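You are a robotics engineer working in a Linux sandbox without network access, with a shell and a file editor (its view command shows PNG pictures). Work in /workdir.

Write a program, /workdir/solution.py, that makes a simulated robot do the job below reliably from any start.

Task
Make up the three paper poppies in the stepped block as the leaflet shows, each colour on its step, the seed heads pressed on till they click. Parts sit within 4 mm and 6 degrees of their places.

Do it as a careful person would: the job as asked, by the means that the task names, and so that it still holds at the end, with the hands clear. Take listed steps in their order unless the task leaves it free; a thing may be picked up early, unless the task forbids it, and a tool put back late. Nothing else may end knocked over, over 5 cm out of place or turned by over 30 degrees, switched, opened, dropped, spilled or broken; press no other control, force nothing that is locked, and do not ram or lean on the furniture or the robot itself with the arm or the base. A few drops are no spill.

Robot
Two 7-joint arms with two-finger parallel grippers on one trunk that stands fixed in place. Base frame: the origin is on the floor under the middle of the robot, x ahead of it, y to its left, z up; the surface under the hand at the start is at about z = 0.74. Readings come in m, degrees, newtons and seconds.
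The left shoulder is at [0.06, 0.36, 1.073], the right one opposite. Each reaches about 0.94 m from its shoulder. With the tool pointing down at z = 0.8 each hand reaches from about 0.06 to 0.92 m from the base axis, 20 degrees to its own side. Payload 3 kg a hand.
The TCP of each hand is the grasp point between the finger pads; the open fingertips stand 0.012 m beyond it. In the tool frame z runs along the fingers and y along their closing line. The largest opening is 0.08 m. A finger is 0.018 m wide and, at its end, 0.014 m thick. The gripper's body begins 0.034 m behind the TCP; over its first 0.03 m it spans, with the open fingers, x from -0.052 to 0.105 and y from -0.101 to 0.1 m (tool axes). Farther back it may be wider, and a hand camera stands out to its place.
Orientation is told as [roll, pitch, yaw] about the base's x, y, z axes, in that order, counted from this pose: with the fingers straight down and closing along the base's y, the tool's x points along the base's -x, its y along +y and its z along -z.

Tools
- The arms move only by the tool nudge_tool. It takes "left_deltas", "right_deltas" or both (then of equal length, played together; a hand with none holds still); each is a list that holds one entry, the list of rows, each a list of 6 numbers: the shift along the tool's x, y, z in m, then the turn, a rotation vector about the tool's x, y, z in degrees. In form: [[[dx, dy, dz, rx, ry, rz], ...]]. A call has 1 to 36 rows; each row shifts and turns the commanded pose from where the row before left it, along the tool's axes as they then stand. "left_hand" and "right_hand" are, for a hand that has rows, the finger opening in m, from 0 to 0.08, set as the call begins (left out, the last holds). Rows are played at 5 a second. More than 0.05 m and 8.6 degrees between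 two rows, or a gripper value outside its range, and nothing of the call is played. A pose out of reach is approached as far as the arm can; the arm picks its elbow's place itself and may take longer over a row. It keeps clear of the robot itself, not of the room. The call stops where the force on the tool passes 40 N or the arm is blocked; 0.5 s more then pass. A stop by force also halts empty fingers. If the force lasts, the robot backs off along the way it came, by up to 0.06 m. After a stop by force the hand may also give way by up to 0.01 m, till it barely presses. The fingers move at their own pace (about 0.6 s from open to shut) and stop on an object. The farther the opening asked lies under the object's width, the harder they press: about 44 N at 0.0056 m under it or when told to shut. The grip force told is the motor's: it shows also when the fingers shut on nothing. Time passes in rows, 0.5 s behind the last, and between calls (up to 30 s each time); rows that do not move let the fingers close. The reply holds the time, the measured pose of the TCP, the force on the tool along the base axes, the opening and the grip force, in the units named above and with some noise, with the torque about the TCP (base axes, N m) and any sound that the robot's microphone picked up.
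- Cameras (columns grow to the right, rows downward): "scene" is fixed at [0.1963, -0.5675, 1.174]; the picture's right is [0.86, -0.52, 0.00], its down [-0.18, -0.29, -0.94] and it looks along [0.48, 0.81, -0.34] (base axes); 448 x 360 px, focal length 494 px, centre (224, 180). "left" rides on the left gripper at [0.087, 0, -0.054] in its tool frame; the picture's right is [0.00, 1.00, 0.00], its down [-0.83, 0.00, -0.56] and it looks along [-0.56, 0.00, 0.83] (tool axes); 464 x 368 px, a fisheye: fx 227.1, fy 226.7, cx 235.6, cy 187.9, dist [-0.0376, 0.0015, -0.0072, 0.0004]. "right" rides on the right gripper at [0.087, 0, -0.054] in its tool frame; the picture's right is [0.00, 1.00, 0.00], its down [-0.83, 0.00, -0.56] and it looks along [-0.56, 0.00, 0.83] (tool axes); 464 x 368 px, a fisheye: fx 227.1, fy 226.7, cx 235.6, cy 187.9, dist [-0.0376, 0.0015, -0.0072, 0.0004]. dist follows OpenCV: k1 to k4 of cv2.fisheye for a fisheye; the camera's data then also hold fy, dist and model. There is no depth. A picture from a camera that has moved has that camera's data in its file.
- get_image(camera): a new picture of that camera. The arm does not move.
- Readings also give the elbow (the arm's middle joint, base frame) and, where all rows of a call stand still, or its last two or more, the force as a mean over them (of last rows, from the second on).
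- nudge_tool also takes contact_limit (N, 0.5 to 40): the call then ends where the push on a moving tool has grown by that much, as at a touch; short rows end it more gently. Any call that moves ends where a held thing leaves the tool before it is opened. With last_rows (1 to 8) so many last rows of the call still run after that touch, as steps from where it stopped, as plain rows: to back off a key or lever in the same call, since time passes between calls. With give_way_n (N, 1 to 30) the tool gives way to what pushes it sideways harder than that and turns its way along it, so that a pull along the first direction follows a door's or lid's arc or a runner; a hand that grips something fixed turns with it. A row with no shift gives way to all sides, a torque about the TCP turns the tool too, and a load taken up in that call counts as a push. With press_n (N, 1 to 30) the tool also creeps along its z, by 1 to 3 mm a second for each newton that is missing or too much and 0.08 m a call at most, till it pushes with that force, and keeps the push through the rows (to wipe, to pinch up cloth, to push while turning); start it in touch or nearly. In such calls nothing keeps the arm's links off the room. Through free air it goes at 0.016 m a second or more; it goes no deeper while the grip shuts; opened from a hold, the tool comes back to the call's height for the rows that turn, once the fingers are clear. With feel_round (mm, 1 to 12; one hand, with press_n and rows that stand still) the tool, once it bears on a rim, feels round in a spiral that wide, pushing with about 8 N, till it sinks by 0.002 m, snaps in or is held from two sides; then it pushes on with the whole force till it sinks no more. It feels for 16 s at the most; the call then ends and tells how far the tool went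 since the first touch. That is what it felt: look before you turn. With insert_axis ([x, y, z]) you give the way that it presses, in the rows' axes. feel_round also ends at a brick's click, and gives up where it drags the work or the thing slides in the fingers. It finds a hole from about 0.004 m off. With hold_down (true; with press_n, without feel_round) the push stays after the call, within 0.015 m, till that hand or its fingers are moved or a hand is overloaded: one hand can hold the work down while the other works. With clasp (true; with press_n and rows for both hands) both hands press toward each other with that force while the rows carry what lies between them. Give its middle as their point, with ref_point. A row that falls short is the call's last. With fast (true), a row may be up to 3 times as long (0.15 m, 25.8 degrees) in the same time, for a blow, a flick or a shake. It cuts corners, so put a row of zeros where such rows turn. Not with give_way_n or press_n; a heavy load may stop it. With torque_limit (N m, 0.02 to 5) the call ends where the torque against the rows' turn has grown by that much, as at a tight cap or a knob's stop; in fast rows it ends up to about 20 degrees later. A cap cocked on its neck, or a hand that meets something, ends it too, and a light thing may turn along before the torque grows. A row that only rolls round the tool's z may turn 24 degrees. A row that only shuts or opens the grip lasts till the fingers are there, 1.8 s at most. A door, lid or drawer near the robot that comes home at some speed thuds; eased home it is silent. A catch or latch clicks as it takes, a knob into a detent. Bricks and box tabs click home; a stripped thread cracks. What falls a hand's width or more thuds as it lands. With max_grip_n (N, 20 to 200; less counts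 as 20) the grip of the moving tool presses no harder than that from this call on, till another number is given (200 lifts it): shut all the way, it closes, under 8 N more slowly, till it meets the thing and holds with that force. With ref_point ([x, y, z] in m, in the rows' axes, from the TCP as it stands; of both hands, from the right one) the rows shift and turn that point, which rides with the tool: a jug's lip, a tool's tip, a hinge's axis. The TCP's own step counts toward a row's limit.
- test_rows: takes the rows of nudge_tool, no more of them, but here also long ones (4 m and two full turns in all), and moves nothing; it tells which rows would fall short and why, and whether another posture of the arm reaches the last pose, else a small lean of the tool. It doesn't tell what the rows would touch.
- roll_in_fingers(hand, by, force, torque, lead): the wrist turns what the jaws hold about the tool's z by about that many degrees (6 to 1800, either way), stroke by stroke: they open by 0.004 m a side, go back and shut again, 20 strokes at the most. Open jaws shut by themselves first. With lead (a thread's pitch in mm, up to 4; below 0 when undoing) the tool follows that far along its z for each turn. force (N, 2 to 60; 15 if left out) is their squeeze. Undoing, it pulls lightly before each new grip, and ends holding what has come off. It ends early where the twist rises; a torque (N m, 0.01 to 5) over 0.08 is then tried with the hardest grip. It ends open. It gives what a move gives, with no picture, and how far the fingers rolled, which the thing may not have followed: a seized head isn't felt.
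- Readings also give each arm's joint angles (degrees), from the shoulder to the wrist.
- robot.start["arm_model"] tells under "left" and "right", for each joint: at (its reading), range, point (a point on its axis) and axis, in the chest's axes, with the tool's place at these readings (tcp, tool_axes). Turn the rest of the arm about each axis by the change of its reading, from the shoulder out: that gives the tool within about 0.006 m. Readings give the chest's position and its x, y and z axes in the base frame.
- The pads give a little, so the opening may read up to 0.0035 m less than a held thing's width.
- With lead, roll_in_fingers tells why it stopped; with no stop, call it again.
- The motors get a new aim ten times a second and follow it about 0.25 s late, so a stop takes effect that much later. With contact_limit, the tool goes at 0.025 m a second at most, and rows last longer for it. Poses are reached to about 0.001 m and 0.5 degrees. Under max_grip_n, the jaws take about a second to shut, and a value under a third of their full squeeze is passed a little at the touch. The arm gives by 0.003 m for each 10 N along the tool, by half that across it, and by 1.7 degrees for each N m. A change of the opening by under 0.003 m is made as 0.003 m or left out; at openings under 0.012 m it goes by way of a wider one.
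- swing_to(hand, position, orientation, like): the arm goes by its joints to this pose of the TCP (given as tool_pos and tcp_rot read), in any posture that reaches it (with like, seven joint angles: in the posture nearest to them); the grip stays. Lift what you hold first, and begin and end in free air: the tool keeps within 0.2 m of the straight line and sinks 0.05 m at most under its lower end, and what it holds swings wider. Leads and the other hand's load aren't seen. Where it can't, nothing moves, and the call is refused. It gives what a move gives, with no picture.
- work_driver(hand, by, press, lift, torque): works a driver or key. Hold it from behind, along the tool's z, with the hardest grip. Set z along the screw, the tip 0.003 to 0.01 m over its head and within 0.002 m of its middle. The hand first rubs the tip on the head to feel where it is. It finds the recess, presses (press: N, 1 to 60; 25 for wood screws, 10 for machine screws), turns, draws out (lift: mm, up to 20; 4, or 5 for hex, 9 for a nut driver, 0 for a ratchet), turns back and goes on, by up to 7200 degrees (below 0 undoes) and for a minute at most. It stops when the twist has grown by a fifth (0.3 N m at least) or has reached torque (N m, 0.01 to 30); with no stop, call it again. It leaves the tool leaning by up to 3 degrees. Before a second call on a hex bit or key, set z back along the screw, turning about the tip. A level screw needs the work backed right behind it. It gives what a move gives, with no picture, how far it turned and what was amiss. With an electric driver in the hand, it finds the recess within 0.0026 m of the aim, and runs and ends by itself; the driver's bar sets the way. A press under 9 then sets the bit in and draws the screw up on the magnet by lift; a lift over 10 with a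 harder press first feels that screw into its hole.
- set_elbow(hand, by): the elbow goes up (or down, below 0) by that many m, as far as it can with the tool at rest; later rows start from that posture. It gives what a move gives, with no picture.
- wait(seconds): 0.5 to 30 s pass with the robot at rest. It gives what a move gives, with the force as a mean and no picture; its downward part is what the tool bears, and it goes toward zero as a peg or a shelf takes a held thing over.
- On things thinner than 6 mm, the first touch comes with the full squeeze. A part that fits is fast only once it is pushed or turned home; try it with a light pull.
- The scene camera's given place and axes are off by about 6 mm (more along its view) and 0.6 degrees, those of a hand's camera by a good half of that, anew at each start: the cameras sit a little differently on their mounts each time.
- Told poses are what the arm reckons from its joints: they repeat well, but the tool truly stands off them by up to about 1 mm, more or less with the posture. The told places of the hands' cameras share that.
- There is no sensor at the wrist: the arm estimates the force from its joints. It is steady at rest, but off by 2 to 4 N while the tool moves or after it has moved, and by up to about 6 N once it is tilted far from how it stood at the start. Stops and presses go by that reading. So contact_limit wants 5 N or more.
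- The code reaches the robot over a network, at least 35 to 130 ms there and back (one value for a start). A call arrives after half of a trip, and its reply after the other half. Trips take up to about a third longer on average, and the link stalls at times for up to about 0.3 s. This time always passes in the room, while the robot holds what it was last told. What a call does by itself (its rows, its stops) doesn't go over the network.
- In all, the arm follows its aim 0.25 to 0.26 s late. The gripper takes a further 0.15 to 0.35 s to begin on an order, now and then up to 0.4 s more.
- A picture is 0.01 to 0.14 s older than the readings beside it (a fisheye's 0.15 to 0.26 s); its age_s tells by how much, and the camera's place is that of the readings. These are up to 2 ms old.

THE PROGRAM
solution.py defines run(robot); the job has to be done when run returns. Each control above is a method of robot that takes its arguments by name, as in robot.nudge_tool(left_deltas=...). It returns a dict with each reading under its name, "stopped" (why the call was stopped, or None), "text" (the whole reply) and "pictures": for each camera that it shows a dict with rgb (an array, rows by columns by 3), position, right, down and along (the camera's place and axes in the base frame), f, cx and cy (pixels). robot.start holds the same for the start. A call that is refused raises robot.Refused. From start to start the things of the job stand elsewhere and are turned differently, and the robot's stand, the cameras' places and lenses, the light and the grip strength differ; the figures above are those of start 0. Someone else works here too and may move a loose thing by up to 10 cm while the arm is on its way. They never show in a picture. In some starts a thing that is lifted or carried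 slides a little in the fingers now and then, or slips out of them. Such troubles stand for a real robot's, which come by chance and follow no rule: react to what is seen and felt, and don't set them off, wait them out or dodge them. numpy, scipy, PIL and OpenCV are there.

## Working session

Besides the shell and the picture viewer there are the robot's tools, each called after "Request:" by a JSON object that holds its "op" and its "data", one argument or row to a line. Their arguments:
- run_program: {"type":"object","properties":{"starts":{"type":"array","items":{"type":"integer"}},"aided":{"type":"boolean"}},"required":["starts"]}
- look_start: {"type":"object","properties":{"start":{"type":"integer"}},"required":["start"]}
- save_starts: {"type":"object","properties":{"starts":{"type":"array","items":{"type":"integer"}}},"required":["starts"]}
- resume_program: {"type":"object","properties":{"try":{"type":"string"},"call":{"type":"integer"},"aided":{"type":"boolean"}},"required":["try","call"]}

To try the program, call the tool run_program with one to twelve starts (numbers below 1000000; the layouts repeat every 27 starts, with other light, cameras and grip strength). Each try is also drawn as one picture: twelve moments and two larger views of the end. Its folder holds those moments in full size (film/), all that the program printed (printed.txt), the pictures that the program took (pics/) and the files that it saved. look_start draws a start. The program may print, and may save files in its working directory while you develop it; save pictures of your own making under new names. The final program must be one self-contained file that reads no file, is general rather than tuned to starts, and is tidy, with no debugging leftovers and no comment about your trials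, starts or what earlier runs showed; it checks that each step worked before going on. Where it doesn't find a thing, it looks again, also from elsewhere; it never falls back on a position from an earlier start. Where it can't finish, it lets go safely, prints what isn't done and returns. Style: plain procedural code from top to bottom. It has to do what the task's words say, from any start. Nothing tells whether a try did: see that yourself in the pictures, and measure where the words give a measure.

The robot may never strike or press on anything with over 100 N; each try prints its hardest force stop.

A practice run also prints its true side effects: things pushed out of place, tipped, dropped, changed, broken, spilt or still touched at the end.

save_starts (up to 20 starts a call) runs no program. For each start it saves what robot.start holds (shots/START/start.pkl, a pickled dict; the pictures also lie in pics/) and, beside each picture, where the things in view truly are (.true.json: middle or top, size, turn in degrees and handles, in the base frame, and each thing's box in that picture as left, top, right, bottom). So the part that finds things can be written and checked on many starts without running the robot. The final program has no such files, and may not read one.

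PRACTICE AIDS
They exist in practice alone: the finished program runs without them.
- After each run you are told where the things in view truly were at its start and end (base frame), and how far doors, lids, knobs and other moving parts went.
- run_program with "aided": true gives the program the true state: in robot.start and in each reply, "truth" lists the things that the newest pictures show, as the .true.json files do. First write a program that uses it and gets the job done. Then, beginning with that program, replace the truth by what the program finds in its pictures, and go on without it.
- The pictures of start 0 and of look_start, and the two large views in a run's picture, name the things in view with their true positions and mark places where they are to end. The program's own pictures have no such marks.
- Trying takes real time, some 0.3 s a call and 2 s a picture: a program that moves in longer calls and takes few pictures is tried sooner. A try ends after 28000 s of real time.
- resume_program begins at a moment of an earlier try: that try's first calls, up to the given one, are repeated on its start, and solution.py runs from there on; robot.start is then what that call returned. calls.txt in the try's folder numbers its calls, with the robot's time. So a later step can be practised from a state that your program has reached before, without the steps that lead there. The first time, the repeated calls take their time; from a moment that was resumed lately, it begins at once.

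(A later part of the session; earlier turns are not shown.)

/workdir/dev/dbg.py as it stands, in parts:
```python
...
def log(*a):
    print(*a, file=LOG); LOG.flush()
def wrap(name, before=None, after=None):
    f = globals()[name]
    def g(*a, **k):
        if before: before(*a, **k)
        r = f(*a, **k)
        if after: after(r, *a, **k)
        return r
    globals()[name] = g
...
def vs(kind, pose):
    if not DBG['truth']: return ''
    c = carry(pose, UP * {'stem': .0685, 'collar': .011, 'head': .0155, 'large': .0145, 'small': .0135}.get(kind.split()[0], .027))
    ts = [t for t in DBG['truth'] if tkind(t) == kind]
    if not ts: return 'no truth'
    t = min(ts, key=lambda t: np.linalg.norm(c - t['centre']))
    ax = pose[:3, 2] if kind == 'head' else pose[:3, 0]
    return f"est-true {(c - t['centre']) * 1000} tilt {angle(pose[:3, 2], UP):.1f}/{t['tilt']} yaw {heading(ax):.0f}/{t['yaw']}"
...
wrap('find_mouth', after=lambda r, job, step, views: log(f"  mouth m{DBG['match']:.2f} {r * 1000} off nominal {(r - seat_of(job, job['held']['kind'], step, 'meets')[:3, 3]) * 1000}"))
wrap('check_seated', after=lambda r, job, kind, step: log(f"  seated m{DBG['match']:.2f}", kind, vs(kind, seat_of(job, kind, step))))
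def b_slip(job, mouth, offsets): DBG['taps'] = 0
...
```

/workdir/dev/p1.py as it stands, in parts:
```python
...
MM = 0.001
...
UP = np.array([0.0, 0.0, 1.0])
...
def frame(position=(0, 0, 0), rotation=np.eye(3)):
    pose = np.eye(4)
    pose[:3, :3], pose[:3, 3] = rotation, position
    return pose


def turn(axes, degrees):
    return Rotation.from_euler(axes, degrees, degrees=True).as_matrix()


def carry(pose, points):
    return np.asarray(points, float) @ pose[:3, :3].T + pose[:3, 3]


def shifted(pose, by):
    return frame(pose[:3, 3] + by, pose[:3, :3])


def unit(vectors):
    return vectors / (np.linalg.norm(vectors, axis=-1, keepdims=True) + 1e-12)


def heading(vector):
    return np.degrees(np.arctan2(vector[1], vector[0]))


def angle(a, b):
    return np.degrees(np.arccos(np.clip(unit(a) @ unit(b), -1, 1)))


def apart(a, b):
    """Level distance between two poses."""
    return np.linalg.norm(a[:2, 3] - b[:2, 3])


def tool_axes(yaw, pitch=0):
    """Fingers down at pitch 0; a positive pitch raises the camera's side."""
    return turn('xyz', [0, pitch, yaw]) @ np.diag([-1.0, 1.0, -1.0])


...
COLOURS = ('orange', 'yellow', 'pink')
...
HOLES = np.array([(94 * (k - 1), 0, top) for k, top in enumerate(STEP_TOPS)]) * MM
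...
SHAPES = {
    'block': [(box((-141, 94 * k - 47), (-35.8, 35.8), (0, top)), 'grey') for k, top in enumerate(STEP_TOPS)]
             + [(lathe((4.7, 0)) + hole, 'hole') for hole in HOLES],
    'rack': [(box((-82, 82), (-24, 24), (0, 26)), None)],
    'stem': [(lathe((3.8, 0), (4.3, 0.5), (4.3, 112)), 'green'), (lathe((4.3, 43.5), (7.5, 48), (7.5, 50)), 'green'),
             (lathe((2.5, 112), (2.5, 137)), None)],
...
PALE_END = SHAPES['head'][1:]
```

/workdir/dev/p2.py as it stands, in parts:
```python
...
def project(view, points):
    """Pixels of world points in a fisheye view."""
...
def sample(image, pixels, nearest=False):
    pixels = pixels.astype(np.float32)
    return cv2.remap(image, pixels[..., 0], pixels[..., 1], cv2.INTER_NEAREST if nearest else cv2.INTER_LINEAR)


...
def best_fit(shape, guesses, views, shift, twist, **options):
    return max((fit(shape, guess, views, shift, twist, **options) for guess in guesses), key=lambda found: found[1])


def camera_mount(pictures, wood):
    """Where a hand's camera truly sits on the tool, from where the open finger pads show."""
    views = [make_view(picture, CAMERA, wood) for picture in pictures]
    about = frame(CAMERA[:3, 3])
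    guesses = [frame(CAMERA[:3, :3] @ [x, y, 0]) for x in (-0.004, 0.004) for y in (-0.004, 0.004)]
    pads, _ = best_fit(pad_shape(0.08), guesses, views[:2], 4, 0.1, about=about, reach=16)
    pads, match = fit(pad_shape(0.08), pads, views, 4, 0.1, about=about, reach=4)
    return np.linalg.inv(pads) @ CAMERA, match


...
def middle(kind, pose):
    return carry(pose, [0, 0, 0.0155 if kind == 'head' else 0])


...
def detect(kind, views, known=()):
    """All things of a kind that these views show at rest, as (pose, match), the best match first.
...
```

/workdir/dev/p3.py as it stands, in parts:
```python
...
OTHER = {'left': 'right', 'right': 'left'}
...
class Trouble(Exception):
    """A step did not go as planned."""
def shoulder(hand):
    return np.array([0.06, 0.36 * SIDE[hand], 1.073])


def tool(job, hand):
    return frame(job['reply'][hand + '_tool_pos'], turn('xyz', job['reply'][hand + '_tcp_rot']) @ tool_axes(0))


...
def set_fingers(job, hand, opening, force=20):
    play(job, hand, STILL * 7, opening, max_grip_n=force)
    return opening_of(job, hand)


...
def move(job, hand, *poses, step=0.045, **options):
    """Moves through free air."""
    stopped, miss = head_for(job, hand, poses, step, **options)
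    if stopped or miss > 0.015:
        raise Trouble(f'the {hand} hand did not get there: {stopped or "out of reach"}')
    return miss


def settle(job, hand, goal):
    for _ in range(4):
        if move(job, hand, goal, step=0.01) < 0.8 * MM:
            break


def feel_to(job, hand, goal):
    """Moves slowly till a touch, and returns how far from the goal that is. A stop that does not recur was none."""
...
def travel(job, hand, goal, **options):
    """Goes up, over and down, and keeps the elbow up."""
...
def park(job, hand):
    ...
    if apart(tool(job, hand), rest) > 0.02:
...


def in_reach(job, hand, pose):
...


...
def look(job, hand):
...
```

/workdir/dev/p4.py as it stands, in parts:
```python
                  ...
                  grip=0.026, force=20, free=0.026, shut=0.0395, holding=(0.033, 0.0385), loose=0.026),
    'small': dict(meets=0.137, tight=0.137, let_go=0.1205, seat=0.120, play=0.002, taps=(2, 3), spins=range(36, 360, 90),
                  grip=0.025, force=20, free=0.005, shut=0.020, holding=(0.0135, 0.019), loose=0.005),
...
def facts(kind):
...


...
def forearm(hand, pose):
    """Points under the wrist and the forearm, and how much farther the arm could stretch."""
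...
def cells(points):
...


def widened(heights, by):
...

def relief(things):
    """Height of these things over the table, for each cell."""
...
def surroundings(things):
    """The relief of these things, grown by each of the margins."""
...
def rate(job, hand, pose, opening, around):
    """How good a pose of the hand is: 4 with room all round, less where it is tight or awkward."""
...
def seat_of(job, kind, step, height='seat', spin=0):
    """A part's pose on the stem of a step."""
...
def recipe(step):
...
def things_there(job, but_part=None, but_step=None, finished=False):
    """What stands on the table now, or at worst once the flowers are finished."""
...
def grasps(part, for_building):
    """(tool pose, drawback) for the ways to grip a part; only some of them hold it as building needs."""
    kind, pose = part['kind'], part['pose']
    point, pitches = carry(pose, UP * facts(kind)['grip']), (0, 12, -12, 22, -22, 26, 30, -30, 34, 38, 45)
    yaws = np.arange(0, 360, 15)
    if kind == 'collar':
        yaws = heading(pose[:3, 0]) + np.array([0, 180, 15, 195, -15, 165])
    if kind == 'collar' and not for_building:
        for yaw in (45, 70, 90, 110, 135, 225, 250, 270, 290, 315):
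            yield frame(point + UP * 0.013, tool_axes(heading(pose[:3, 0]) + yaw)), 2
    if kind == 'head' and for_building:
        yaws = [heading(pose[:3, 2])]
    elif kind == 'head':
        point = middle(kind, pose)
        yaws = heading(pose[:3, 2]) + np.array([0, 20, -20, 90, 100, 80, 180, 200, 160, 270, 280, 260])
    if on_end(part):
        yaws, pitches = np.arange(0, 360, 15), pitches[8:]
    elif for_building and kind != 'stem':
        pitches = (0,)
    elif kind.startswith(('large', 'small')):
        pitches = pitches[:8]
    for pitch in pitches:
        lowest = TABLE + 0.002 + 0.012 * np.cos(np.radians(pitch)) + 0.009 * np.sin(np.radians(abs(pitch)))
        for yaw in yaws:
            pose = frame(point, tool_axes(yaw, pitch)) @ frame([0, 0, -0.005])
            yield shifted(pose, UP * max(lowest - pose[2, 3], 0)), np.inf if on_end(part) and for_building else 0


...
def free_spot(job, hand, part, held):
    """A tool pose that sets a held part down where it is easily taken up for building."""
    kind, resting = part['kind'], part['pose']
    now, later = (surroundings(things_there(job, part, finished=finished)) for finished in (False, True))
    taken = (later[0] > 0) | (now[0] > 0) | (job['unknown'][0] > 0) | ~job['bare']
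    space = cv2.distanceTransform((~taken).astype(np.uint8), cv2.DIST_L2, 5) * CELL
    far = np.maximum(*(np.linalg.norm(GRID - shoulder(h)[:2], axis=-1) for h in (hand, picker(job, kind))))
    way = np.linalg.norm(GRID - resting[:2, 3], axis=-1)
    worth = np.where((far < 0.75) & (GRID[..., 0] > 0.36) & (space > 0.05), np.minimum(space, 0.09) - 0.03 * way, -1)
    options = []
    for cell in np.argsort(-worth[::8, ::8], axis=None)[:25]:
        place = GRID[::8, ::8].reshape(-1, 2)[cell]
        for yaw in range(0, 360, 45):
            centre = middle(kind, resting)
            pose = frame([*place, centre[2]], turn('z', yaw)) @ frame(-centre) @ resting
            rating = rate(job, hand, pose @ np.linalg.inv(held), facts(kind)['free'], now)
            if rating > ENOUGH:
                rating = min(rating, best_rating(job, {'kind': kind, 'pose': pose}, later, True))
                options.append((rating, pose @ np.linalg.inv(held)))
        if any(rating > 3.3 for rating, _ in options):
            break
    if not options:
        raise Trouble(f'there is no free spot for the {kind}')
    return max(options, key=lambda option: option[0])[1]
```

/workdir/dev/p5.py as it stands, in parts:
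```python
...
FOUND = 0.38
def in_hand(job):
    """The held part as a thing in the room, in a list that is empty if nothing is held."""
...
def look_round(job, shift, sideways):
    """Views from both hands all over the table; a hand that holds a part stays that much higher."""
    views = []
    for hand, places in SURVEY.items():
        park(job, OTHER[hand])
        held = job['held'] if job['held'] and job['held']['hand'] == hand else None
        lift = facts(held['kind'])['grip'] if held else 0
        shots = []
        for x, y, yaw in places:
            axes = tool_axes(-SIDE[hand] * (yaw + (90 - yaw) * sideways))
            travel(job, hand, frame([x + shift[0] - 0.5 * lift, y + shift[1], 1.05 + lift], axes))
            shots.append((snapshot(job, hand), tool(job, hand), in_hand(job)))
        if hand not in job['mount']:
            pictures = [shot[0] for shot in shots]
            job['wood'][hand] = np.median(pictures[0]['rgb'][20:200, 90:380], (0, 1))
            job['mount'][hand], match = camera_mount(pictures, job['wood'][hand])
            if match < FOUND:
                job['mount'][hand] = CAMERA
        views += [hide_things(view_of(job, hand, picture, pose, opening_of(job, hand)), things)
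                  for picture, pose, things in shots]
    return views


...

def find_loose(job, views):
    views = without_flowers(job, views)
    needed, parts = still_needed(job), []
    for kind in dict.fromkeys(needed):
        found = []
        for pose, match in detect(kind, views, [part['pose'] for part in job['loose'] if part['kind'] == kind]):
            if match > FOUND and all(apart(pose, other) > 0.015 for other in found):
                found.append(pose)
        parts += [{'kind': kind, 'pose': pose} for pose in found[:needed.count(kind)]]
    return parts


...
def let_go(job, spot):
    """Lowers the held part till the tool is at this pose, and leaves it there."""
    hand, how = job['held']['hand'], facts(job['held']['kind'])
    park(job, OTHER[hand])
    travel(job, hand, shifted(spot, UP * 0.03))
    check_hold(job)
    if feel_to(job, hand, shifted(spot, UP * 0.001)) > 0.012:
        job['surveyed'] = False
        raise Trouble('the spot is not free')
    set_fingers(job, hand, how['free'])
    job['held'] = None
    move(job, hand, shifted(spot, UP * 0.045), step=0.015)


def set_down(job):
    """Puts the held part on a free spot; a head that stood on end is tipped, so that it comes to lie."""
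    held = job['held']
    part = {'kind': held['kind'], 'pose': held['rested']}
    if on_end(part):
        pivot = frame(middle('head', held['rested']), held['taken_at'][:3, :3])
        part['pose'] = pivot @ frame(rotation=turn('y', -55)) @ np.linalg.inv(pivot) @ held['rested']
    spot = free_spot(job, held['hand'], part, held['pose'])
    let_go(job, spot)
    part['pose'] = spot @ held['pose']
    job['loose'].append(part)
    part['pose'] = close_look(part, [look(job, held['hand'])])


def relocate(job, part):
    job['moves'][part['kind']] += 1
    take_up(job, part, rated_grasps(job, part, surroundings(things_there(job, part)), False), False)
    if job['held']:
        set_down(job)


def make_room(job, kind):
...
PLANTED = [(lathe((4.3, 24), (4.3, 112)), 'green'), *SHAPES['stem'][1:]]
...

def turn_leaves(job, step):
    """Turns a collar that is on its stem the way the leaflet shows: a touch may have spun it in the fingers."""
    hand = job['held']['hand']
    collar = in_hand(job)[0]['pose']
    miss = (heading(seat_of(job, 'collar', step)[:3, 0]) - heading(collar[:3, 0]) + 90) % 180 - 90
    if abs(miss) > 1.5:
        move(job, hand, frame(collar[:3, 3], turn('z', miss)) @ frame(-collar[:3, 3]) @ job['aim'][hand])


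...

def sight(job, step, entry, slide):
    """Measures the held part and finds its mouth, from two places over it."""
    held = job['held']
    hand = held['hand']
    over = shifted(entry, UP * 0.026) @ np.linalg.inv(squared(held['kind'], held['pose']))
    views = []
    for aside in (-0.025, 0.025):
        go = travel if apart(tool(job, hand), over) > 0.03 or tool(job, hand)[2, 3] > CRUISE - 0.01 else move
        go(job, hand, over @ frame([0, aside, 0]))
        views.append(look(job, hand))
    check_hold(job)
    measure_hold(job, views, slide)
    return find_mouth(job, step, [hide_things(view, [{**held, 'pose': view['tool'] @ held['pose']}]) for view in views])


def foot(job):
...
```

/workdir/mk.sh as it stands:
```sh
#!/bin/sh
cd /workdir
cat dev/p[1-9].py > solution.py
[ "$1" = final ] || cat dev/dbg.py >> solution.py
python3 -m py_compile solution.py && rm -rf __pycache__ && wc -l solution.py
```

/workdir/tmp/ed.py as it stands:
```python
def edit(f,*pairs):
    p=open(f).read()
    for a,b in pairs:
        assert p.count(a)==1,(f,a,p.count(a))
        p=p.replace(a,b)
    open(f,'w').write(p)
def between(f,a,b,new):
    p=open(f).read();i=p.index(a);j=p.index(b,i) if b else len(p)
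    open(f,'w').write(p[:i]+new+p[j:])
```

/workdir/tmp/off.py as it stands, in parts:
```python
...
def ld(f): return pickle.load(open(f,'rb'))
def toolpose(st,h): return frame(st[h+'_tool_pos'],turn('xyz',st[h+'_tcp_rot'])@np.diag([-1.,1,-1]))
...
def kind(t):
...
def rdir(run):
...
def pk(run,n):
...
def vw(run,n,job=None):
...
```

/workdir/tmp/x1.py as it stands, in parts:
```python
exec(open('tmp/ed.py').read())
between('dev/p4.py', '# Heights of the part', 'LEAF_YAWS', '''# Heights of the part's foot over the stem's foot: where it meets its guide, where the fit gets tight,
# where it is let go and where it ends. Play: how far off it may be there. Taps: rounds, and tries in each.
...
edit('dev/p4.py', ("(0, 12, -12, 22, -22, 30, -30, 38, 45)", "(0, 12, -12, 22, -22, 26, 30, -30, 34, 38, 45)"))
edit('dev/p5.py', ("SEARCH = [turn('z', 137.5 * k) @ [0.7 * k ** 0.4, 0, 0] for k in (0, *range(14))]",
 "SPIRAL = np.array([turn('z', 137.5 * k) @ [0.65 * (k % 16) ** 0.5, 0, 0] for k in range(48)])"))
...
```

```bash
cd /workdir/tmp && nproc && cat > hd.py <<'E'
"""hd.py: head detections in all first surveys"""
from off import *
import sys
from multiprocessing import Pool
cv2.setNumThreads(1)
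def one(dd):
    run=(int(dd.split('/')[-1][:3]),int(dd.split('start')[1]))
    try: job=pk(run,12)['job']
    except Exception: return ''
    V=[vw(run,m,job) for m in range(1,12)]
    TR={(t['name'],tuple(np.round(t['centre'],2))):t for m in range(1,12) for t in pk(run,m)['truth']}.values()
    job={**job,'loose':[],'held':None,'built':[[],[],[]]}
    seen=[];D=detect
    def spy(kind,views,known=()):
        r=D(kind,views,known)
        if kind=='head': seen.extend(r)
        return r
    globals()['detect']=spy
    import off;off.detect=spy
    parts=off.find_loose(job,V);off.detect=D;globals()['detect']=D
    o=[]
    for p,q in seen:
        c=middle('head',p);t=min(TR,key=lambda t:np.linalg.norm(c[:2]-t['centre'][:2]));e=np.linalg.norm(c[:2]-t['centre'][:2])*1000
        st='' if abs(p[2,2])<.9 else 'U' if p[2,2]>0 else 'D'
        good=kind(t)=='head' and e<8
        if good: o.append(f'{q:.2f}{st}'+('' if st or abs((heading(p[:3,2])-t['yaw']+180)%360-180)<15 else '(yaw!)'))
        elif q>.3: o.append(f'[{q:.2f}{st} {kind(t)} {e:.0f}mm {c[0]:.2f},{c[1]:.2f}]')
    return f'{run} n={len(parts)} '+' '.join(o)
dirs=[d for r in sys.argv[1:] for d in sorted(glob.glob(f'/workdir/runs/{int(r):03d}_start*'))]
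with Pool(4) as P:
    for l in P.imap(one,dirs): print(l,flush=True)
E
time OMP_NUM_THREADS=1 python3 hd.py 27 29 41 42
```

```text
2












(29, 54) n=15 0.81 0.78 0.76 [0.60U collar 33mm 0.45,0.09] [0.52U collar 31mm 0.40,0.20] [0.52U collar 24mm 0.51,0.10] [0.48U collar 26mm 0.40,0.25] [0.48U collar 24mm 0.51,0.10] [0.46U collar 34mm 0.45,0.09] [0.46U collar 33mm 0.53,0.03] [0.41U collar 27mm 0.56,-0.02] [0.36U collar 27mm 0.55,-0.02]
(29, 55) n=15 0.68 0.67 0.61 [0.56U collar 31mm 0.47,0.07] [0.50U collar 28mm 0.74,0.13] [0.50U collar 33mm 0.75,0.32] [0.49U collar 28mm 0.47,0.13] [0.43U collar 33mm 0.70,0.28] [0.39U collar 34mm 0.75,0.07] [0.38U collar 27mm 0.71,0.27] [0.31U collar 29mm 0.74,0.07]
(29, 56) n=15 0.75 0.75 0.69 [0.51U collar 31mm 0.46,0.30] [0.49U collar 32mm 0.43,0.10] [0.45U collar 32mm 0.43,0.10] [0.45U collar 28mm 0.48,0.36] [0.43U collar 26mm 0.70,-0.11] [0.43U collar 29mm 0.71,-0.11] [0.42U collar 28mm 0.48,0.07] [0.42U collar 29mm 0.71,-0.11] [0.37U collar 23mm 0.65,-0.11] [0.33U collar 13mm 0.47,0.09] [0.31U collar 6mm 0.67,-0.11]
(29, 57) n=15 0.65 [0.56U collar 35mm 0.52,0.17] 0.54 0.51 [0.48U collar 24mm 0.54,0.22] [0.38U collar 30mm 0.73,0.44] [0.34U collar 5mm 0.36,0.18]
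(29, 58) n=15 0.61 0.51 [0.51U collar 33mm 0.40,0.10] [0.48U collar 8mm 0.42,0.12] [0.48U collar 33mm 0.50,0.45] 0.44 [0.35U collar 20mm 0.51,0.45] [0.35U collar 27mm 0.54,0.41]
(29, 60) n=15 0.81 0.68 0.60 [0.56U collar 31mm 0.50,0.32] [0.55U collar 25mm 0.50,0.27] [0.47U collar 32mm 0.50,0.21] [0.47U collar 15mm 0.51,0.32] [0.31U collar 13mm 0.45,0.07] [0.31U collar 4mm 0.46,0.08]
(29, 61) n=15 0.76 0.74 0.67 [0.62U collar 33mm 0.56,-0.06] [0.60U collar 33mm 0.56,-0.06] [0.57U collar 26mm 0.50,0.05] [0.54U collar 29mm 0.42,0.38] [0.44U collar 29mm 0.48,-0.01] [0.41U collar 23mm 0.45,0.34] [0.40U collar 31mm 0.50,0.05] [0.38U collar 28mm 0.62,-0.04] [0.35U collar 6mm 0.58,-0.05] [0.35U collar 26mm 0.45,0.34]
(29, 62) n=15 0.72 0.63 0.59 [0.48U collar 31mm 0.55,0.09] [0.38U collar 31mm 0.59,0.05] [0.34U collar 28mm 0.81,0.16]
(29, 65) n=15 0.78 0.77 0.54 [0.50U collar 23mm 0.42,0.27] [0.49U collar 33mm 0.38,0.17] [0.42U collar 28mm 0.41,0.32] [0.38U collar 28mm 0.52,0.22] [0.37U collar 32mm 0.55,0.27] [0.32U collar 12mm 0.41,0.30]
(29, 66) n=15 0.77 0.68 [0.54U collar 30mm 0.44,0.45] 0.49 [0.46U collar 32mm 0.55,0.11] [0.46U collar 31mm 0.61,0.10] [0.43U collar 30mm 0.46,0.40] [0.40U collar 31mm 0.61,0.10] [0.37U collar 28mm 0.45,0.40] [0.33U collar 31mm 0.59,0.34]
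(29, 69) n=15 0.72 0.72 0.57(yaw!) [0.46U collar 27mm 0.67,0.03] [0.42U collar 32mm 0.68,0.04] [0.42U collar 32mm 0.72,0.22] [0.42U collar 29mm 0.53,0.41] [0.42U collar 33mm 0.56,0.35] [0.39U collar 29mm 0.66,0.21] [0.39U collar 29mm 0.55,0.35] [0.38U collar 29mm 0.68,-0.02]
(29, 76) n=15 0.85 0.75 0.62 [0.58U collar 30mm 0.37,0.12] [0.53U collar 34mm 0.50,0.13] [0.49U collar 24mm 0.40,0.29] [0.49U collar 30mm 0.41,0.34] [0.43U collar 5mm 0.37,0.09] [0.38U collar 25mm 0.55,0.16]
(41, 30) n=15 0.78 0.67 0.64 [0.42U collar 32mm 0.32,0.18] [0.40U collar 30mm 0.38,0.19] [0.38U collar 30mm 0.51,0.17] [0.37U collar 30mm 0.73,0.44] [0.31U collar 26mm 0.54,0.22]
(41, 39) n=15 0.65 0.59 0.57 [0.56U collar 29mm 0.44,0.45] [0.51U collar 34mm 0.55,0.12] [0.49U collar 30mm 0.45,0.40] [0.47U collar 30mm 0.45,0.40] [0.42U collar 27mm 0.59,0.40] [0.40U collar 21mm 0.60,0.10] [0.37U collar 33mm 0.59,0.34] [0.32U collar 35mm 0.60,0.41]
(41, 41) n=15 0.72 0.66 0.65 [0.60U collar 35mm 0.54,0.08] [0.47U collar 33mm 0.46,0.33] [0.38U collar 24mm 0.49,0.38] [0.36U collar 14mm 0.68,0.50] [0.36U collar 11mm 0.70,0.49] [0.32 collar 29mm 0.69,0.52] [0.31 collar 23mm 0.47,0.34] [0.30 collar 29mm 0.69,0.52]
(41, 49) n=15 0.68 [0.65U collar 33mm 0.50,0.13] [0.61U collar 33mm 0.50,0.13] 0.52 [0.51U collar 23mm 0.37,0.11] [0.50U collar 24mm 0.55,0.16] 0.49 [0.49U collar 25mm 0.38,0.07] [0.42U collar 6mm 0.40,0.31] [0.35U collar 7mm 0.52,0.14]
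(41, 73) n=15 0.80 0.78 0.58(yaw!) [0.50U collar 36mm 0.49,0.10] [0.45U collar 34mm 0.54,0.21] [0.45U collar 29mm 0.47,0.30] [0.44U collar 34mm 0.41,0.31] [0.40U collar 34mm 0.49,0.11] [0.36U collar 28mm 0.53,0.15] [0.32U collar 16mm 0.43,0.32]
(41, 75) n=15 0.75 0.65 0.65 [0.57U collar 32mm 0.44,0.28] [0.50U collar 34mm 0.57,0.22] [0.49U collar 29mm 0.49,0.23] [0.48U collar 34mm 0.57,0.22] [0.47U collar 29mm 0.49,0.23] [0.43U collar 32mm 0.48,0.54] [0.37U collar 26mm 0.58,0.28] [0.36U collar 34mm 0.55,0.53] [0.35U collar 16mm 0.49,0.25]
(41, 77) n=15 0.67 0.63 0.55 [0.50U collar 30mm 0.54,0.05] [0.47U collar 34mm 0.53,0.46] [0.39U collar 23mm 0.58,0.49] [0.38U collar 28mm 0.53,-0.00] [0.35U collar 29mm 0.43,0.35] [0.32U collar 16mm 0.39,0.36] [0.32U collar 27mm 0.43,0.36]
(41, 78) n=15 0.71 0.68 0.63 [0.63U collar 28mm 0.51,0.21] [0.57U collar 27mm 0.54,0.16] [0.46U collar 32mm 0.54,0.16] [0.46U collar 26mm 0.38,0.30] [0.45U collar 29mm 0.42,0.42] [0.42U collar 32mm 0.41,0.25] [0.38U collar 8mm 0.44,0.42]
(41, 79) n=15 0.66 0.60 [0.56U collar 31mm 0.48,0.31] 0.56 [0.46U collar 23mm 0.46,0.45] [0.40U collar 10mm 0.49,0.15] [0.35U collar 29mm 0.51,0.18] [0.33 collar 25mm 0.46,0.40]
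(41, 80) n=15 0.67 0.64 0.62 [0.56U collar 28mm 0.47,0.23] [0.54U collar 27mm 0.47,0.23] [0.51U collar 30mm 0.48,0.31] [0.44U collar 27mm 0.49,0.18] [0.38U collar 13mm 0.48,0.41] [0.35U collar 24mm 0.53,0.28] [0.32 collar 22mm 0.49,0.18] [0.31 collar 26mm 0.52,0.40]
(41, 85) n=15 0.61 0.58 0.57 [0.51U collar 32mm 0.50,0.45] [0.49U collar 28mm 0.40,0.10] [0.47U collar 30mm 0.60,0.04] [0.45U collar 27mm 0.45,0.14] [0.43U collar 27mm 0.45,0.14] [0.43U collar 31mm 0.59,0.04] [0.43U collar 28mm 0.54,0.41] [0.42U collar 7mm 0.42,0.12] [0.41U collar 29mm 0.56,-0.01] [0.40U collar 19mm 0.52,0.45] [0.30 collar 25mm 0.55,0.42]
(41, 86) n=15 0.75 0.68 0.64 [0.53U collar 31mm 0.44,0.13] [0.48U collar 30mm 0.46,0.49] [0.47U collar 27mm 0.43,0.18] [0.47U collar 23mm 0.48,0.54] [0.37U collar 7mm 0.43,0.15] [0.32U collar 25mm 0.57,0.40] [0.30U collar 23mm 0.48,0.49] [0.30U collar 16mm 0.49,0.51]
(42, 0) n=15 0.79 0.72 0.64 [0.56U collar 30mm 0.40,0.20] [0.46U collar 32mm 0.53,0.03] [0.44U collar 32mm 0.41,0.26] [0.43U collar 6mm 0.40,0.23] [0.42U collar 32mm 0.56,-0.02] [0.38U collar 32mm 0.56,-0.02]
(42, 13) n=15 0.76 0.64 0.54 [0.53U collar 35mm 0.51,0.25] [0.46U collar 34mm 0.45,0.37] [0.42U collar 21mm 0.56,0.24] [0.41U collar 32mm 0.50,0.16] [0.37U collar 28mm 0.56,0.15] [0.36U collar 29mm 0.50,0.34] [0.35U collar 12mm 0.49,0.35] [0.30 collar 25mm 0.51,0.17]
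(42, 17) n=15 0.67 0.58 [0.52U collar 33mm 0.45,0.04] [0.50U collar 30mm 0.43,0.10] 0.50 [0.49U collar 33mm 0.44,0.44] [0.48U collar 30mm 0.43,0.10] [0.45U collar 32mm 0.70,0.09] [0.44U collar 32mm 0.45,0.04] [0.43U collar 32mm 0.71,0.09] [0.41U collar 31mm 0.71,0.02] [0.41U collar 27mm 0.72,0.03] [0.37U collar 5mm 0.44,0.07] [0.34U collar 15mm 0.46,0.44]
(42, 2) n=15 0.80 0.72 0.65 [0.55U collar 31mm 0.46,0.30] [0.51U collar 24mm 0.48,0.35] [0.47U collar 30mm 0.71,-0.11] [0.43U collar 30mm 0.71,-0.11] [0.39U collar 28mm 0.48,0.08]
(42, 3) n=15 0.73 0.61 0.60 [0.47U collar 27mm 0.67,0.44] [0.46U collar 32mm 0.73,0.44] [0.45U collar 27mm 0.67,0.44] [0.38U collar 31mm 0.39,0.19] [0.36U collar 32mm 0.39,0.19] [0.34U collar 30mm 0.38,0.19] [0.30U collar 4mm 0.53,0.20]
(42, 7) n=15 0.73 0.65 [0.60U collar 32mm 0.56,-0.06] 0.59 [0.50U collar 28mm 0.48,-0.00] [0.48U collar 32mm 0.42,0.38] [0.46U collar 30mm 0.62,-0.04] [0.44U collar 24mm 0.42,0.37] [0.41U collar 26mm 0.45,0.33] [0.40U collar 31mm 0.50,0.05] [0.40U collar 33mm 0.49,-0.01] [0.38U collar 28mm 0.61,-0.04] [0.33U collar 8mm 0.49,0.02]
real	1m40.430s
user	3m13.323s
sys	0m2.582s
```

```bash
cd /workdir && grep -n 'out of reach' runs/042_start7/log.txt | head -2 | cut -c1-420; grep -n -B8 -m1 'TROUBLE the right hand did not' runs/042_start7/log.txt | cut -c1-200; grep -m1 'out of reach' runs/041_start79/log.txt | cut -c1-500; grep -l 'out of reach' runs/0{27,29,35,41,42}_*/log.txt; cd tmp; python3 - <<'E'
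from off import *
s=ld('/workdir/shots/0/start.pkl')
for j in s['arm_model']['left']['joints'] if 'joints' in s['arm_model']['left'] else s['arm_model']['left'].items(): print(j)
for h,p,r in (('left',(.3674,.3176,.967),(0,-20.8,-30)),('left',(.3674,.3176,.79),(0,-20.8,-30)),('left',(.366,.3176,1.03),(0,-20.8,-30))):
    P=frame(p,turn('xyz',r)@tool_axes(0));print(.719-forearm(h,P)[1],carry(P,[0,0,-.207])-shoulder(h))
E
```

```text
254:    t=445 r n=9 move [ 366.5 -259.5  972.5] [0.1, -21.1, 0.2] F [-1.4, -0.8, -1.1] op 0.0229  ["right hand out of reach, approached as far as the arm can: row 3 (row 3: the arm would meet the robot's body; short by 0.03 m and 0.0 degrees)"]
255:TROUBLE the right hand did not get there: out of reach match 0.4051724137931034
247-  pic 66 right
248-  close head v2 m0.41 moved [ 0.3  0.2 -0. ] est-true [34.6 99.   6.2] tilt 0.0/90 yaw 152/-64.0
249-    t=435 r n=2 move [478.  -64.4 759.7] [-0.2, 33.9, -0.4] F [-2.3, 1.3, -0.4] op 0.0443  
250-    t=438 r n=7 set_fingers [478.2 -64.4 759.7] [-0.2, 33.9, 0.1] F [-2.3, 1.5, -1.2] op 0.0229  
251-    t=440 r n=6 move [478.2 -64.2 799.7] [-0.1, 33.9, 0.1] F [-0.1, -0.3, -1.3] op 0.0229  
252-DOWN head
253-    t=444 r n=14 move [ 366.4 -259.8 1029.8] [0.1, -21.1, 0.2] F [-2.0, -0.6, -0.1] op 0.0229  
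254-    t=445 r n=9 move [ 366.5 -259.5  972.5] [0.1, -21.1, 0.2] F [-1.4, -0.8, -1.1] op 0.0229  ["right hand out of reach, approached as far as the arm can: row 3 (row 3: the arm would meet the robo
255:TROUBLE the right hand did not get there: out of reach match 0.4051724137931034
    t=267 l n=9 move [367.4 317.6 967. ] [-0.4, -20.8, -30.0] F [-0.7, 1.2, 1.5] op 0.0222  ['left hand out of reach, approached as far as the arm can: row 3 (row 3: joint 2, 4 at its end (1 is at the shoulder); short by 0.027 m and 0.0 degrees)']
runs/029_start76/log.txt
runs/041_start79/log.txt
runs/042_start7/log.txt
('at', [4.42, -27.32, 5.0, 145.48, 2.6, 61.76, 7.66])
('range', [[-164.0, 164.0], [-99.0, 99.0], [-164.0, 164.0], [6.0, 174.0], [-164.0, 164.0], [-33.0, 179.0], [-209.0, 119.0]])
('point', [[0.06, 0.36, 0.0], [0.06, 0.36, 0.0], [-0.0846, 0.3712, 0.2808], [-0.0123, 0.3584, 0.3185], [0.3611, 0.3046, 0.2095], [0.3611, 0.3046, 0.2095], [0.4484, 0.2929, 0.1025]])
('axis', [[0.0, 0.0, -1.0], [0.077, 0.997, 0.0], [0.4576, -0.0353, -0.8885], [0.1539, 0.9873, 0.04], [-0.8733, 0.1169, 0.473], [0.1327, 0.9912, 0.0], [-0.0002, 0.0001, 1.0]])
('slides', [False, False, False, False, False, False, False])
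('tcp', [0.4484, 0.2929, 0.0025])
('tool_axes', [[-1.0, -0.0006, -0.0002], [-0.0006, 1.0, -0.0001], [0.0002, -0.0001, -1.0]])
0.17106933753815567 [ 0.24 -0.01  0.09]
0.19783069485539662 [ 0.24 -0.01 -0.09]
0.20066648557760813 [ 0.24 -0.01  0.15]grep: runs/027_*/log.txt: No such file or directory
```

```bash
cd /workdir && python3 - <<'E'
exec(open('tmp/ed.py').read())
edit('dev/p1.py',
('''def unit(vectors):''','''def spun(pose, point, degrees):
    """The pose, turned about the vertical through a point."""
    return frame(point, turn('z', degrees)) @ frame(-point) @ pose


def unit(vectors):'''))
edit('dev/p2.py',
('''def camera_mount(pictures, wood):''','''def inner_cup(large, views):
    """The pose of the small cup in a large one, and how clearly it shows: its notched far rim is the lighter."""
    a = np.radians(np.arange(0, 360, 2))
    out = np.c_[np.cos(a), np.sin(a), 0 * a]
    wall = (UP + 0.345 * out) * MM
    rim = 0.019 * out + wall * (26.5 - 3.9 * np.exp(-abs((np.degrees(a) - 1.5) % 90 - 45) / 11))[:, None]
    poses = [large @ frame(UP * 0.008, turn('z', yaw)) for yaw in range(90)]
    nudges = np.mgrid[-1:1.1:0.5, -1:1.1:0.5].reshape(2, -1, 1).T.swapaxes(0, 1)
    scores = np.zeros(len(poses))
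    for view in views:
        light = np.log(view['rgb'].mean(-1) + 0.01)
        away = unit((large[:3, 3] - view['pose'][:3, 3]) * [1, 1, 0])
        for k, pose in enumerate(poses):
            weight = np.clip(out @ pose[:3, :3].T @ away + 0.3, 0, 0.3)
            below, above = (sample(light, project(view, carry(pose, rim + by * wall)) + nudges) for by in (-0.4, 0.4))
            scores[k] += (np.clip(below - above, -0.15, 0.15) @ weight).max() / weight.sum() / len(views)
    return poses[scores.argmax()], scores.max()


def camera_mount(pictures, wood):'''))
E
cd tmp; cat > sm6.py <<'E'
from off import *
C=ld('small.pkl')
r=[inner_cup(c[4],[c[3]]) for c in C[:33]+C[33::3]]
e=np.array([(heading(a[0][:3,0])-c[7]+45)%90-45 for a,c in zip(r,C[:33]+C[33::3])])
print(np.percentile(e,[0,2,10,50,90,98,100]),np.percentile(e[:33],[0,10,50,90,100]),np.percentile([a[1] for a in r],[0,2,10,50]).round(3)*100)
S=[]
for run in [(41,s) for s in (73,75,77,78,80,85,86,49,41,39,30)]:
    for f in sorted(glob.glob(rdir(run)+'/p*.pkl')):
        d=ld(f)
        if d['why'][-3]=='check_seated':
            job=d['job'];n=int(f[-7:-4]);T=toolpose(d['state'],d['hand'])
            s=int(np.argmin([np.linalg.norm(carry(job['block'],H)[:2]-T[:2,3]) for H in HOLES]))
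            if len(job['built'][s])==2:
                v=vw(run,n);kl=recipe(s)[2]
                pose,m=best_fit(SHAPES[kl],[seat_of(job,kl,s,spin=spin) for spin in (0,24,48)],[v],np.array([2,2,2]),np.array([2,2,15]))
                S.append(inner_cup(pose,[v])[1])
print('empty',np.sort(S).round(3)*100)
E
python3 sm6.py
```

```text
[-5.07 -2.67 -1.21  0.63  3.54  6.   14.54] [-2.17 -1.13  0.7   1.78  2.53] [4.2 5.4 6.1 7.8]
empty [-0.3 -0.2 -0.2 -0.2 -0.2 -0.2 -0.2 -0.1 -0.1 -0.  -0.   0.   0.   0.   0.1  0.1  0.1  0.1  0.2  0.2  0.2  0.2  0.2  0.3  0.3  0.5  0.6  0.8  0.9  1.   1.1  1.2  1.2]
```

```bash
cd /workdir && grep -c 'def inner_cup' dev/p2.py && grep -c 'def spun' dev/p1.py && grep -c set_straight dev/p5.py; python3 - <<'E'
exec(open('tmp/ed.py').read())
edit('dev/p2.py',
("    nudges = np.mgrid[-1:1.1:0.5, -1:1.1:0.5].reshape(2, -1, 1).T.swapaxes(0, 1)\n",
 "    nudges = np.array([[(x / 2, y / 2)] for x in range(-2, 3) for y in range(-2, 3)])\n"))
edit('dev/p4.py',
("'small': dict(meets=0.137, tight=0.137, let_go=0.1205,","'small': dict(meets=0.137, tight=0.137, let_go=0.1213,"),
('''    if not options:
        raise Trouble(f'there is no free spot for the {kind}')
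    return max(options, key=lambda option: option[0])[1]
''','''    for _, spot in sorted(options, key=lambda option: -option[0])[:40]:
        if in_reach(job, hand, spot):
            return spot
    raise Trouble(f'there is no free spot for the {kind}')
'''))
edit('dev/p5.py',
('''    for kind in dict.fromkeys(needed):
        found = []
        for pose, match in detect(kind, views, [part['pose'] for part in job['loose'] if part['kind'] == kind]):
            if match > FOUND and all(apart(pose, other) > 0.015 for other in found):
''','''    for kind in sorted(dict.fromkeys(needed), key=lambda kind: kind == 'head'):
        leaves = widened(relief(part for part in parts if part['kind'] == 'collar'), 1)
        found = []
        for pose, match in detect(kind, views, [part['pose'] for part in job['loose'] if part['kind'] == kind]):
            on_leaf = kind == 'head' and leaves[tuple(cells(middle(kind, pose)))] > 0
            if match > FOUND and not on_leaf and all(apart(pose, other) > 0.015 for other in found):
'''),
('''def find_loose(job, views):
''','''def find_loose(job, views):
    """The parts that are still needed. Heads come last, since a well-lit leaf looks like a head on its end."""
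'''),
('''    park(job, OTHER[hand])
    travel(job, hand, shifted(spot, UP * 0.03))
''','''    travel(job, hand, shifted(spot, UP * 0.03))
'''),
('''    spot = free_spot(job, held['hand'], part, held['pose'])
    let_go(job, spot)
''','''    park(job, OTHER[held['hand']])
    spot = free_spot(job, held['hand'], part, held['pose'])
    job['tried'].append(spot)
    let_go(job, spot)
    job['tried'].pop()
'''),
('''        if job['held']:
            let_go(job, job['held']['taken_at'])
''','''        if job['held']:
            park(job, OTHER[job['held']['hand']])
            let_go(job, job['held']['taken_at'])
'''),
('''    if kind == 'collar':
        turn_leaves(job, step)
    set_fingers(job, hand, how['loose'])
    job['held'] = None
    move(job, hand, shifted(tool(job, hand), UP * 0.045), step=0.01)
    check_seated(job, kind, step)
    job['built'][step].append(kind)
    if kind == 'head':
''','''    miss = off_turn(job, kind, step, in_hand(job)[0]['pose'])
    if abs(miss) > 1.5:
        move(job, hand, spun(job['aim'][hand], foot(job), miss))
    release, axis = tool(job, hand), foot(job)
    set_fingers(job, hand, how['loose'])
    job['held'] = None
    move(job, hand, shifted(release, UP * 0.045), step=0.01)
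    pose = check_seated(job, kind, step)
    job['built'][step].append(kind)
    set_straight(job, {'kind': kind, 'pose': pose}, step, release, axis)
    if kind == 'head':
'''))
between('dev/p5.py','def turn_leaves(job, step):','def sight(job','''def off_turn(job, kind, step, pose):
    """Degrees by which a part has to be turned on its stem to sit as the leaflet shows; stems and heads are round."""
    if kind in ('stem', 'head'):
        return 0
    seats = [seat_of(job, kind, step, spin=spin) for spin in facts(kind)['spins']]
    return min((heading(pose[:3, :3].T @ seat[:3, 0]) for seat in seats), key=abs)


def check_seated(job, kind, step):
    """The pose of a part that should sit on its stem, from two places over it, or else from a third."""
    outer, hand = recipe(step)[2] if kind.startswith('small') else kind, job['builder']
    shape = {'stem': PLANTED, 'head': PALE_END}.get(outer, SHAPES[outer])
    seat, above = seat_of(job, outer, step), job['aim'][hand]
    guesses = [seat_of(job, outer, step, spin=spin) for spin in (0, 24, -24)]
    views = [look(job, hand)]
    for aside in (-0.025, 0.025):
        move(job, hand, above @ frame([0, aside, 0]))
        views = [views[-1], look(job, hand)]
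        pose, match = best_fit(shape, guesses, views, np.array([2, 2, 2]), np.array([2, 2, 15]))
        if match > 0.4 and np.linalg.norm(pose[:3, 3] - seat[:3, 3]) < 0.006 and angle(pose[:3, 2], UP) < 8:
            pose, shows = (pose, 1) if kind == outer else inner_cup(pose, views)
            if shows > 0.025:
                return pose
    raise Trouble(f'the {kind} does not sit on the {COLOURS[step]} flower')


def set_straight(job, part, step, release, axis):
    """Turns back a part that has spun as it was let go. The hand grips again at that height, a collar by the stem."""
    kind, hand, how = part['kind'], job['builder'], facts(part['kind'])
    around = surroundings(things_there(job, but_step=step))
    for _ in range(4):
        miss = off_turn(job, kind, step, part['pose'])
        if abs(miss) < 3.5:
            return
        ways = [[spun(release, axis, aside + by) for by in (0, miss)] for aside in (0, -15, 15, -30, 30, -45, 45)]
        start, end = max(ways, key=lambda way: round(min(rate(job, hand, pose, how['loose'], around) for pose in way), 0))
        move(job, hand, shifted(start, UP * 0.045))
        if feel_to(job, hand, shifted(start, -UP * 0.001)) > 0.003:
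            raise Trouble(f'something is in the way at the {kind}')
        try:
            set_fingers(job, hand, how['shut'], how['force'])
            move(job, hand, shifted(start, UP * 0.003), shifted(end, UP * 0.003), step=0.01)
            settle(job, hand, end)
        finally:
            set_fingers(job, hand, how['loose'])
        move(job, hand, shifted(end, UP * 0.045), step=0.01)
        part['pose'] = check_seated(job, kind, step)
    if abs(off_turn(job, kind, step, part['pose'])) > 5:
        job['undone'].append(f'the {kind} of the {COLOURS[step]} flower is not turned as the leaflet shows')


''')
edit('dev/dbg.py',
('''wrap('check_seated', after=lambda r, job, kind, step: log(f"  seated m{DBG['match']:.2f}", kind, vs(kind, seat_of(job, kind, step))))''',
 '''wrap('check_seated', after=lambda r, job, kind, step: log(f"  seated m{DBG['match']:.2f}", kind, vs(kind, r), 'miss %.1f' % off_turn(job, kind, step, r)))'''))
E
./mk.sh; cd tmp; sed -i 's/if good: o.append/if not any(np.allclose(p,x["pose"]) for x in parts): continue\n        if good: o.append/' hd.py; OMP_NUM_THREADS=1 python3 hd.py 29 41 42 | grep -v '^$' | cut -c1-120
```

```text
1
1
0
1422 solution.py
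(29, 54) n=15 0.81 0.78 0.76
(29, 55) n=15 0.68 0.67 0.61
(29, 56) n=15 0.75 0.75 0.69
(29, 57) n=15 0.65 0.54 0.51
(29, 58) n=15 0.61 0.51 0.44
(29, 60) n=15 0.81 0.68 0.60
(29, 61) n=15 0.76 0.74 0.67
(29, 62) n=15 0.72 0.63 0.59
(29, 65) n=15 0.78 0.77 0.54
(29, 66) n=15 0.77 0.68 0.49
(29, 69) n=15 0.72 0.72 0.57(yaw!)
(29, 76) n=15 0.85 0.75 0.62
(41, 30) n=15 0.78 0.67 0.64
(41, 39) n=15 0.65 0.59 0.57
(41, 41) n=15 0.72 0.66 0.65
(41, 49) n=15 0.68 0.52 0.49
(41, 73) n=15 0.80 0.78 0.58(yaw!)
(41, 75) n=15 0.75 0.65 0.65
(41, 77) n=15 0.67 0.63 0.55
(41, 78) n=15 0.71 0.68 0.63
(41, 79) n=15 0.66 0.60 0.56
(41, 80) n=15 0.67 0.64 0.62
(41, 85) n=15 0.61 0.58 0.57
(41, 86) n=15 0.75 0.68 0.64
(42, 0) n=15 0.79 0.72 0.64
(42, 13) n=15 0.76 0.64 0.54
(42, 17) n=15 0.67 0.58 0.50
(42, 2) n=15 0.80 0.72 0.65
(42, 3) n=15 0.73 0.61 0.60
(42, 7) n=15 0.73 0.65 0.59
```

```bash
cd /workdir && cat > dev/e23.py <<'E'

_off = off_turn
_rng = np.random.default_rng()
def off_turn(job, kind, step, pose):
    miss = _off(job, kind, step, pose)
    if job['held'] and kind not in ('stem', 'head'):
        miss += _rng.choice([-1, 1]) * (_rng.uniform(6, 10) if kind == 'collar' else _rng.uniform(7, 24))
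    return miss
E
./mk.sh; cat dev/e23.py >> solution.py
```

```text
1422 solution.py
```

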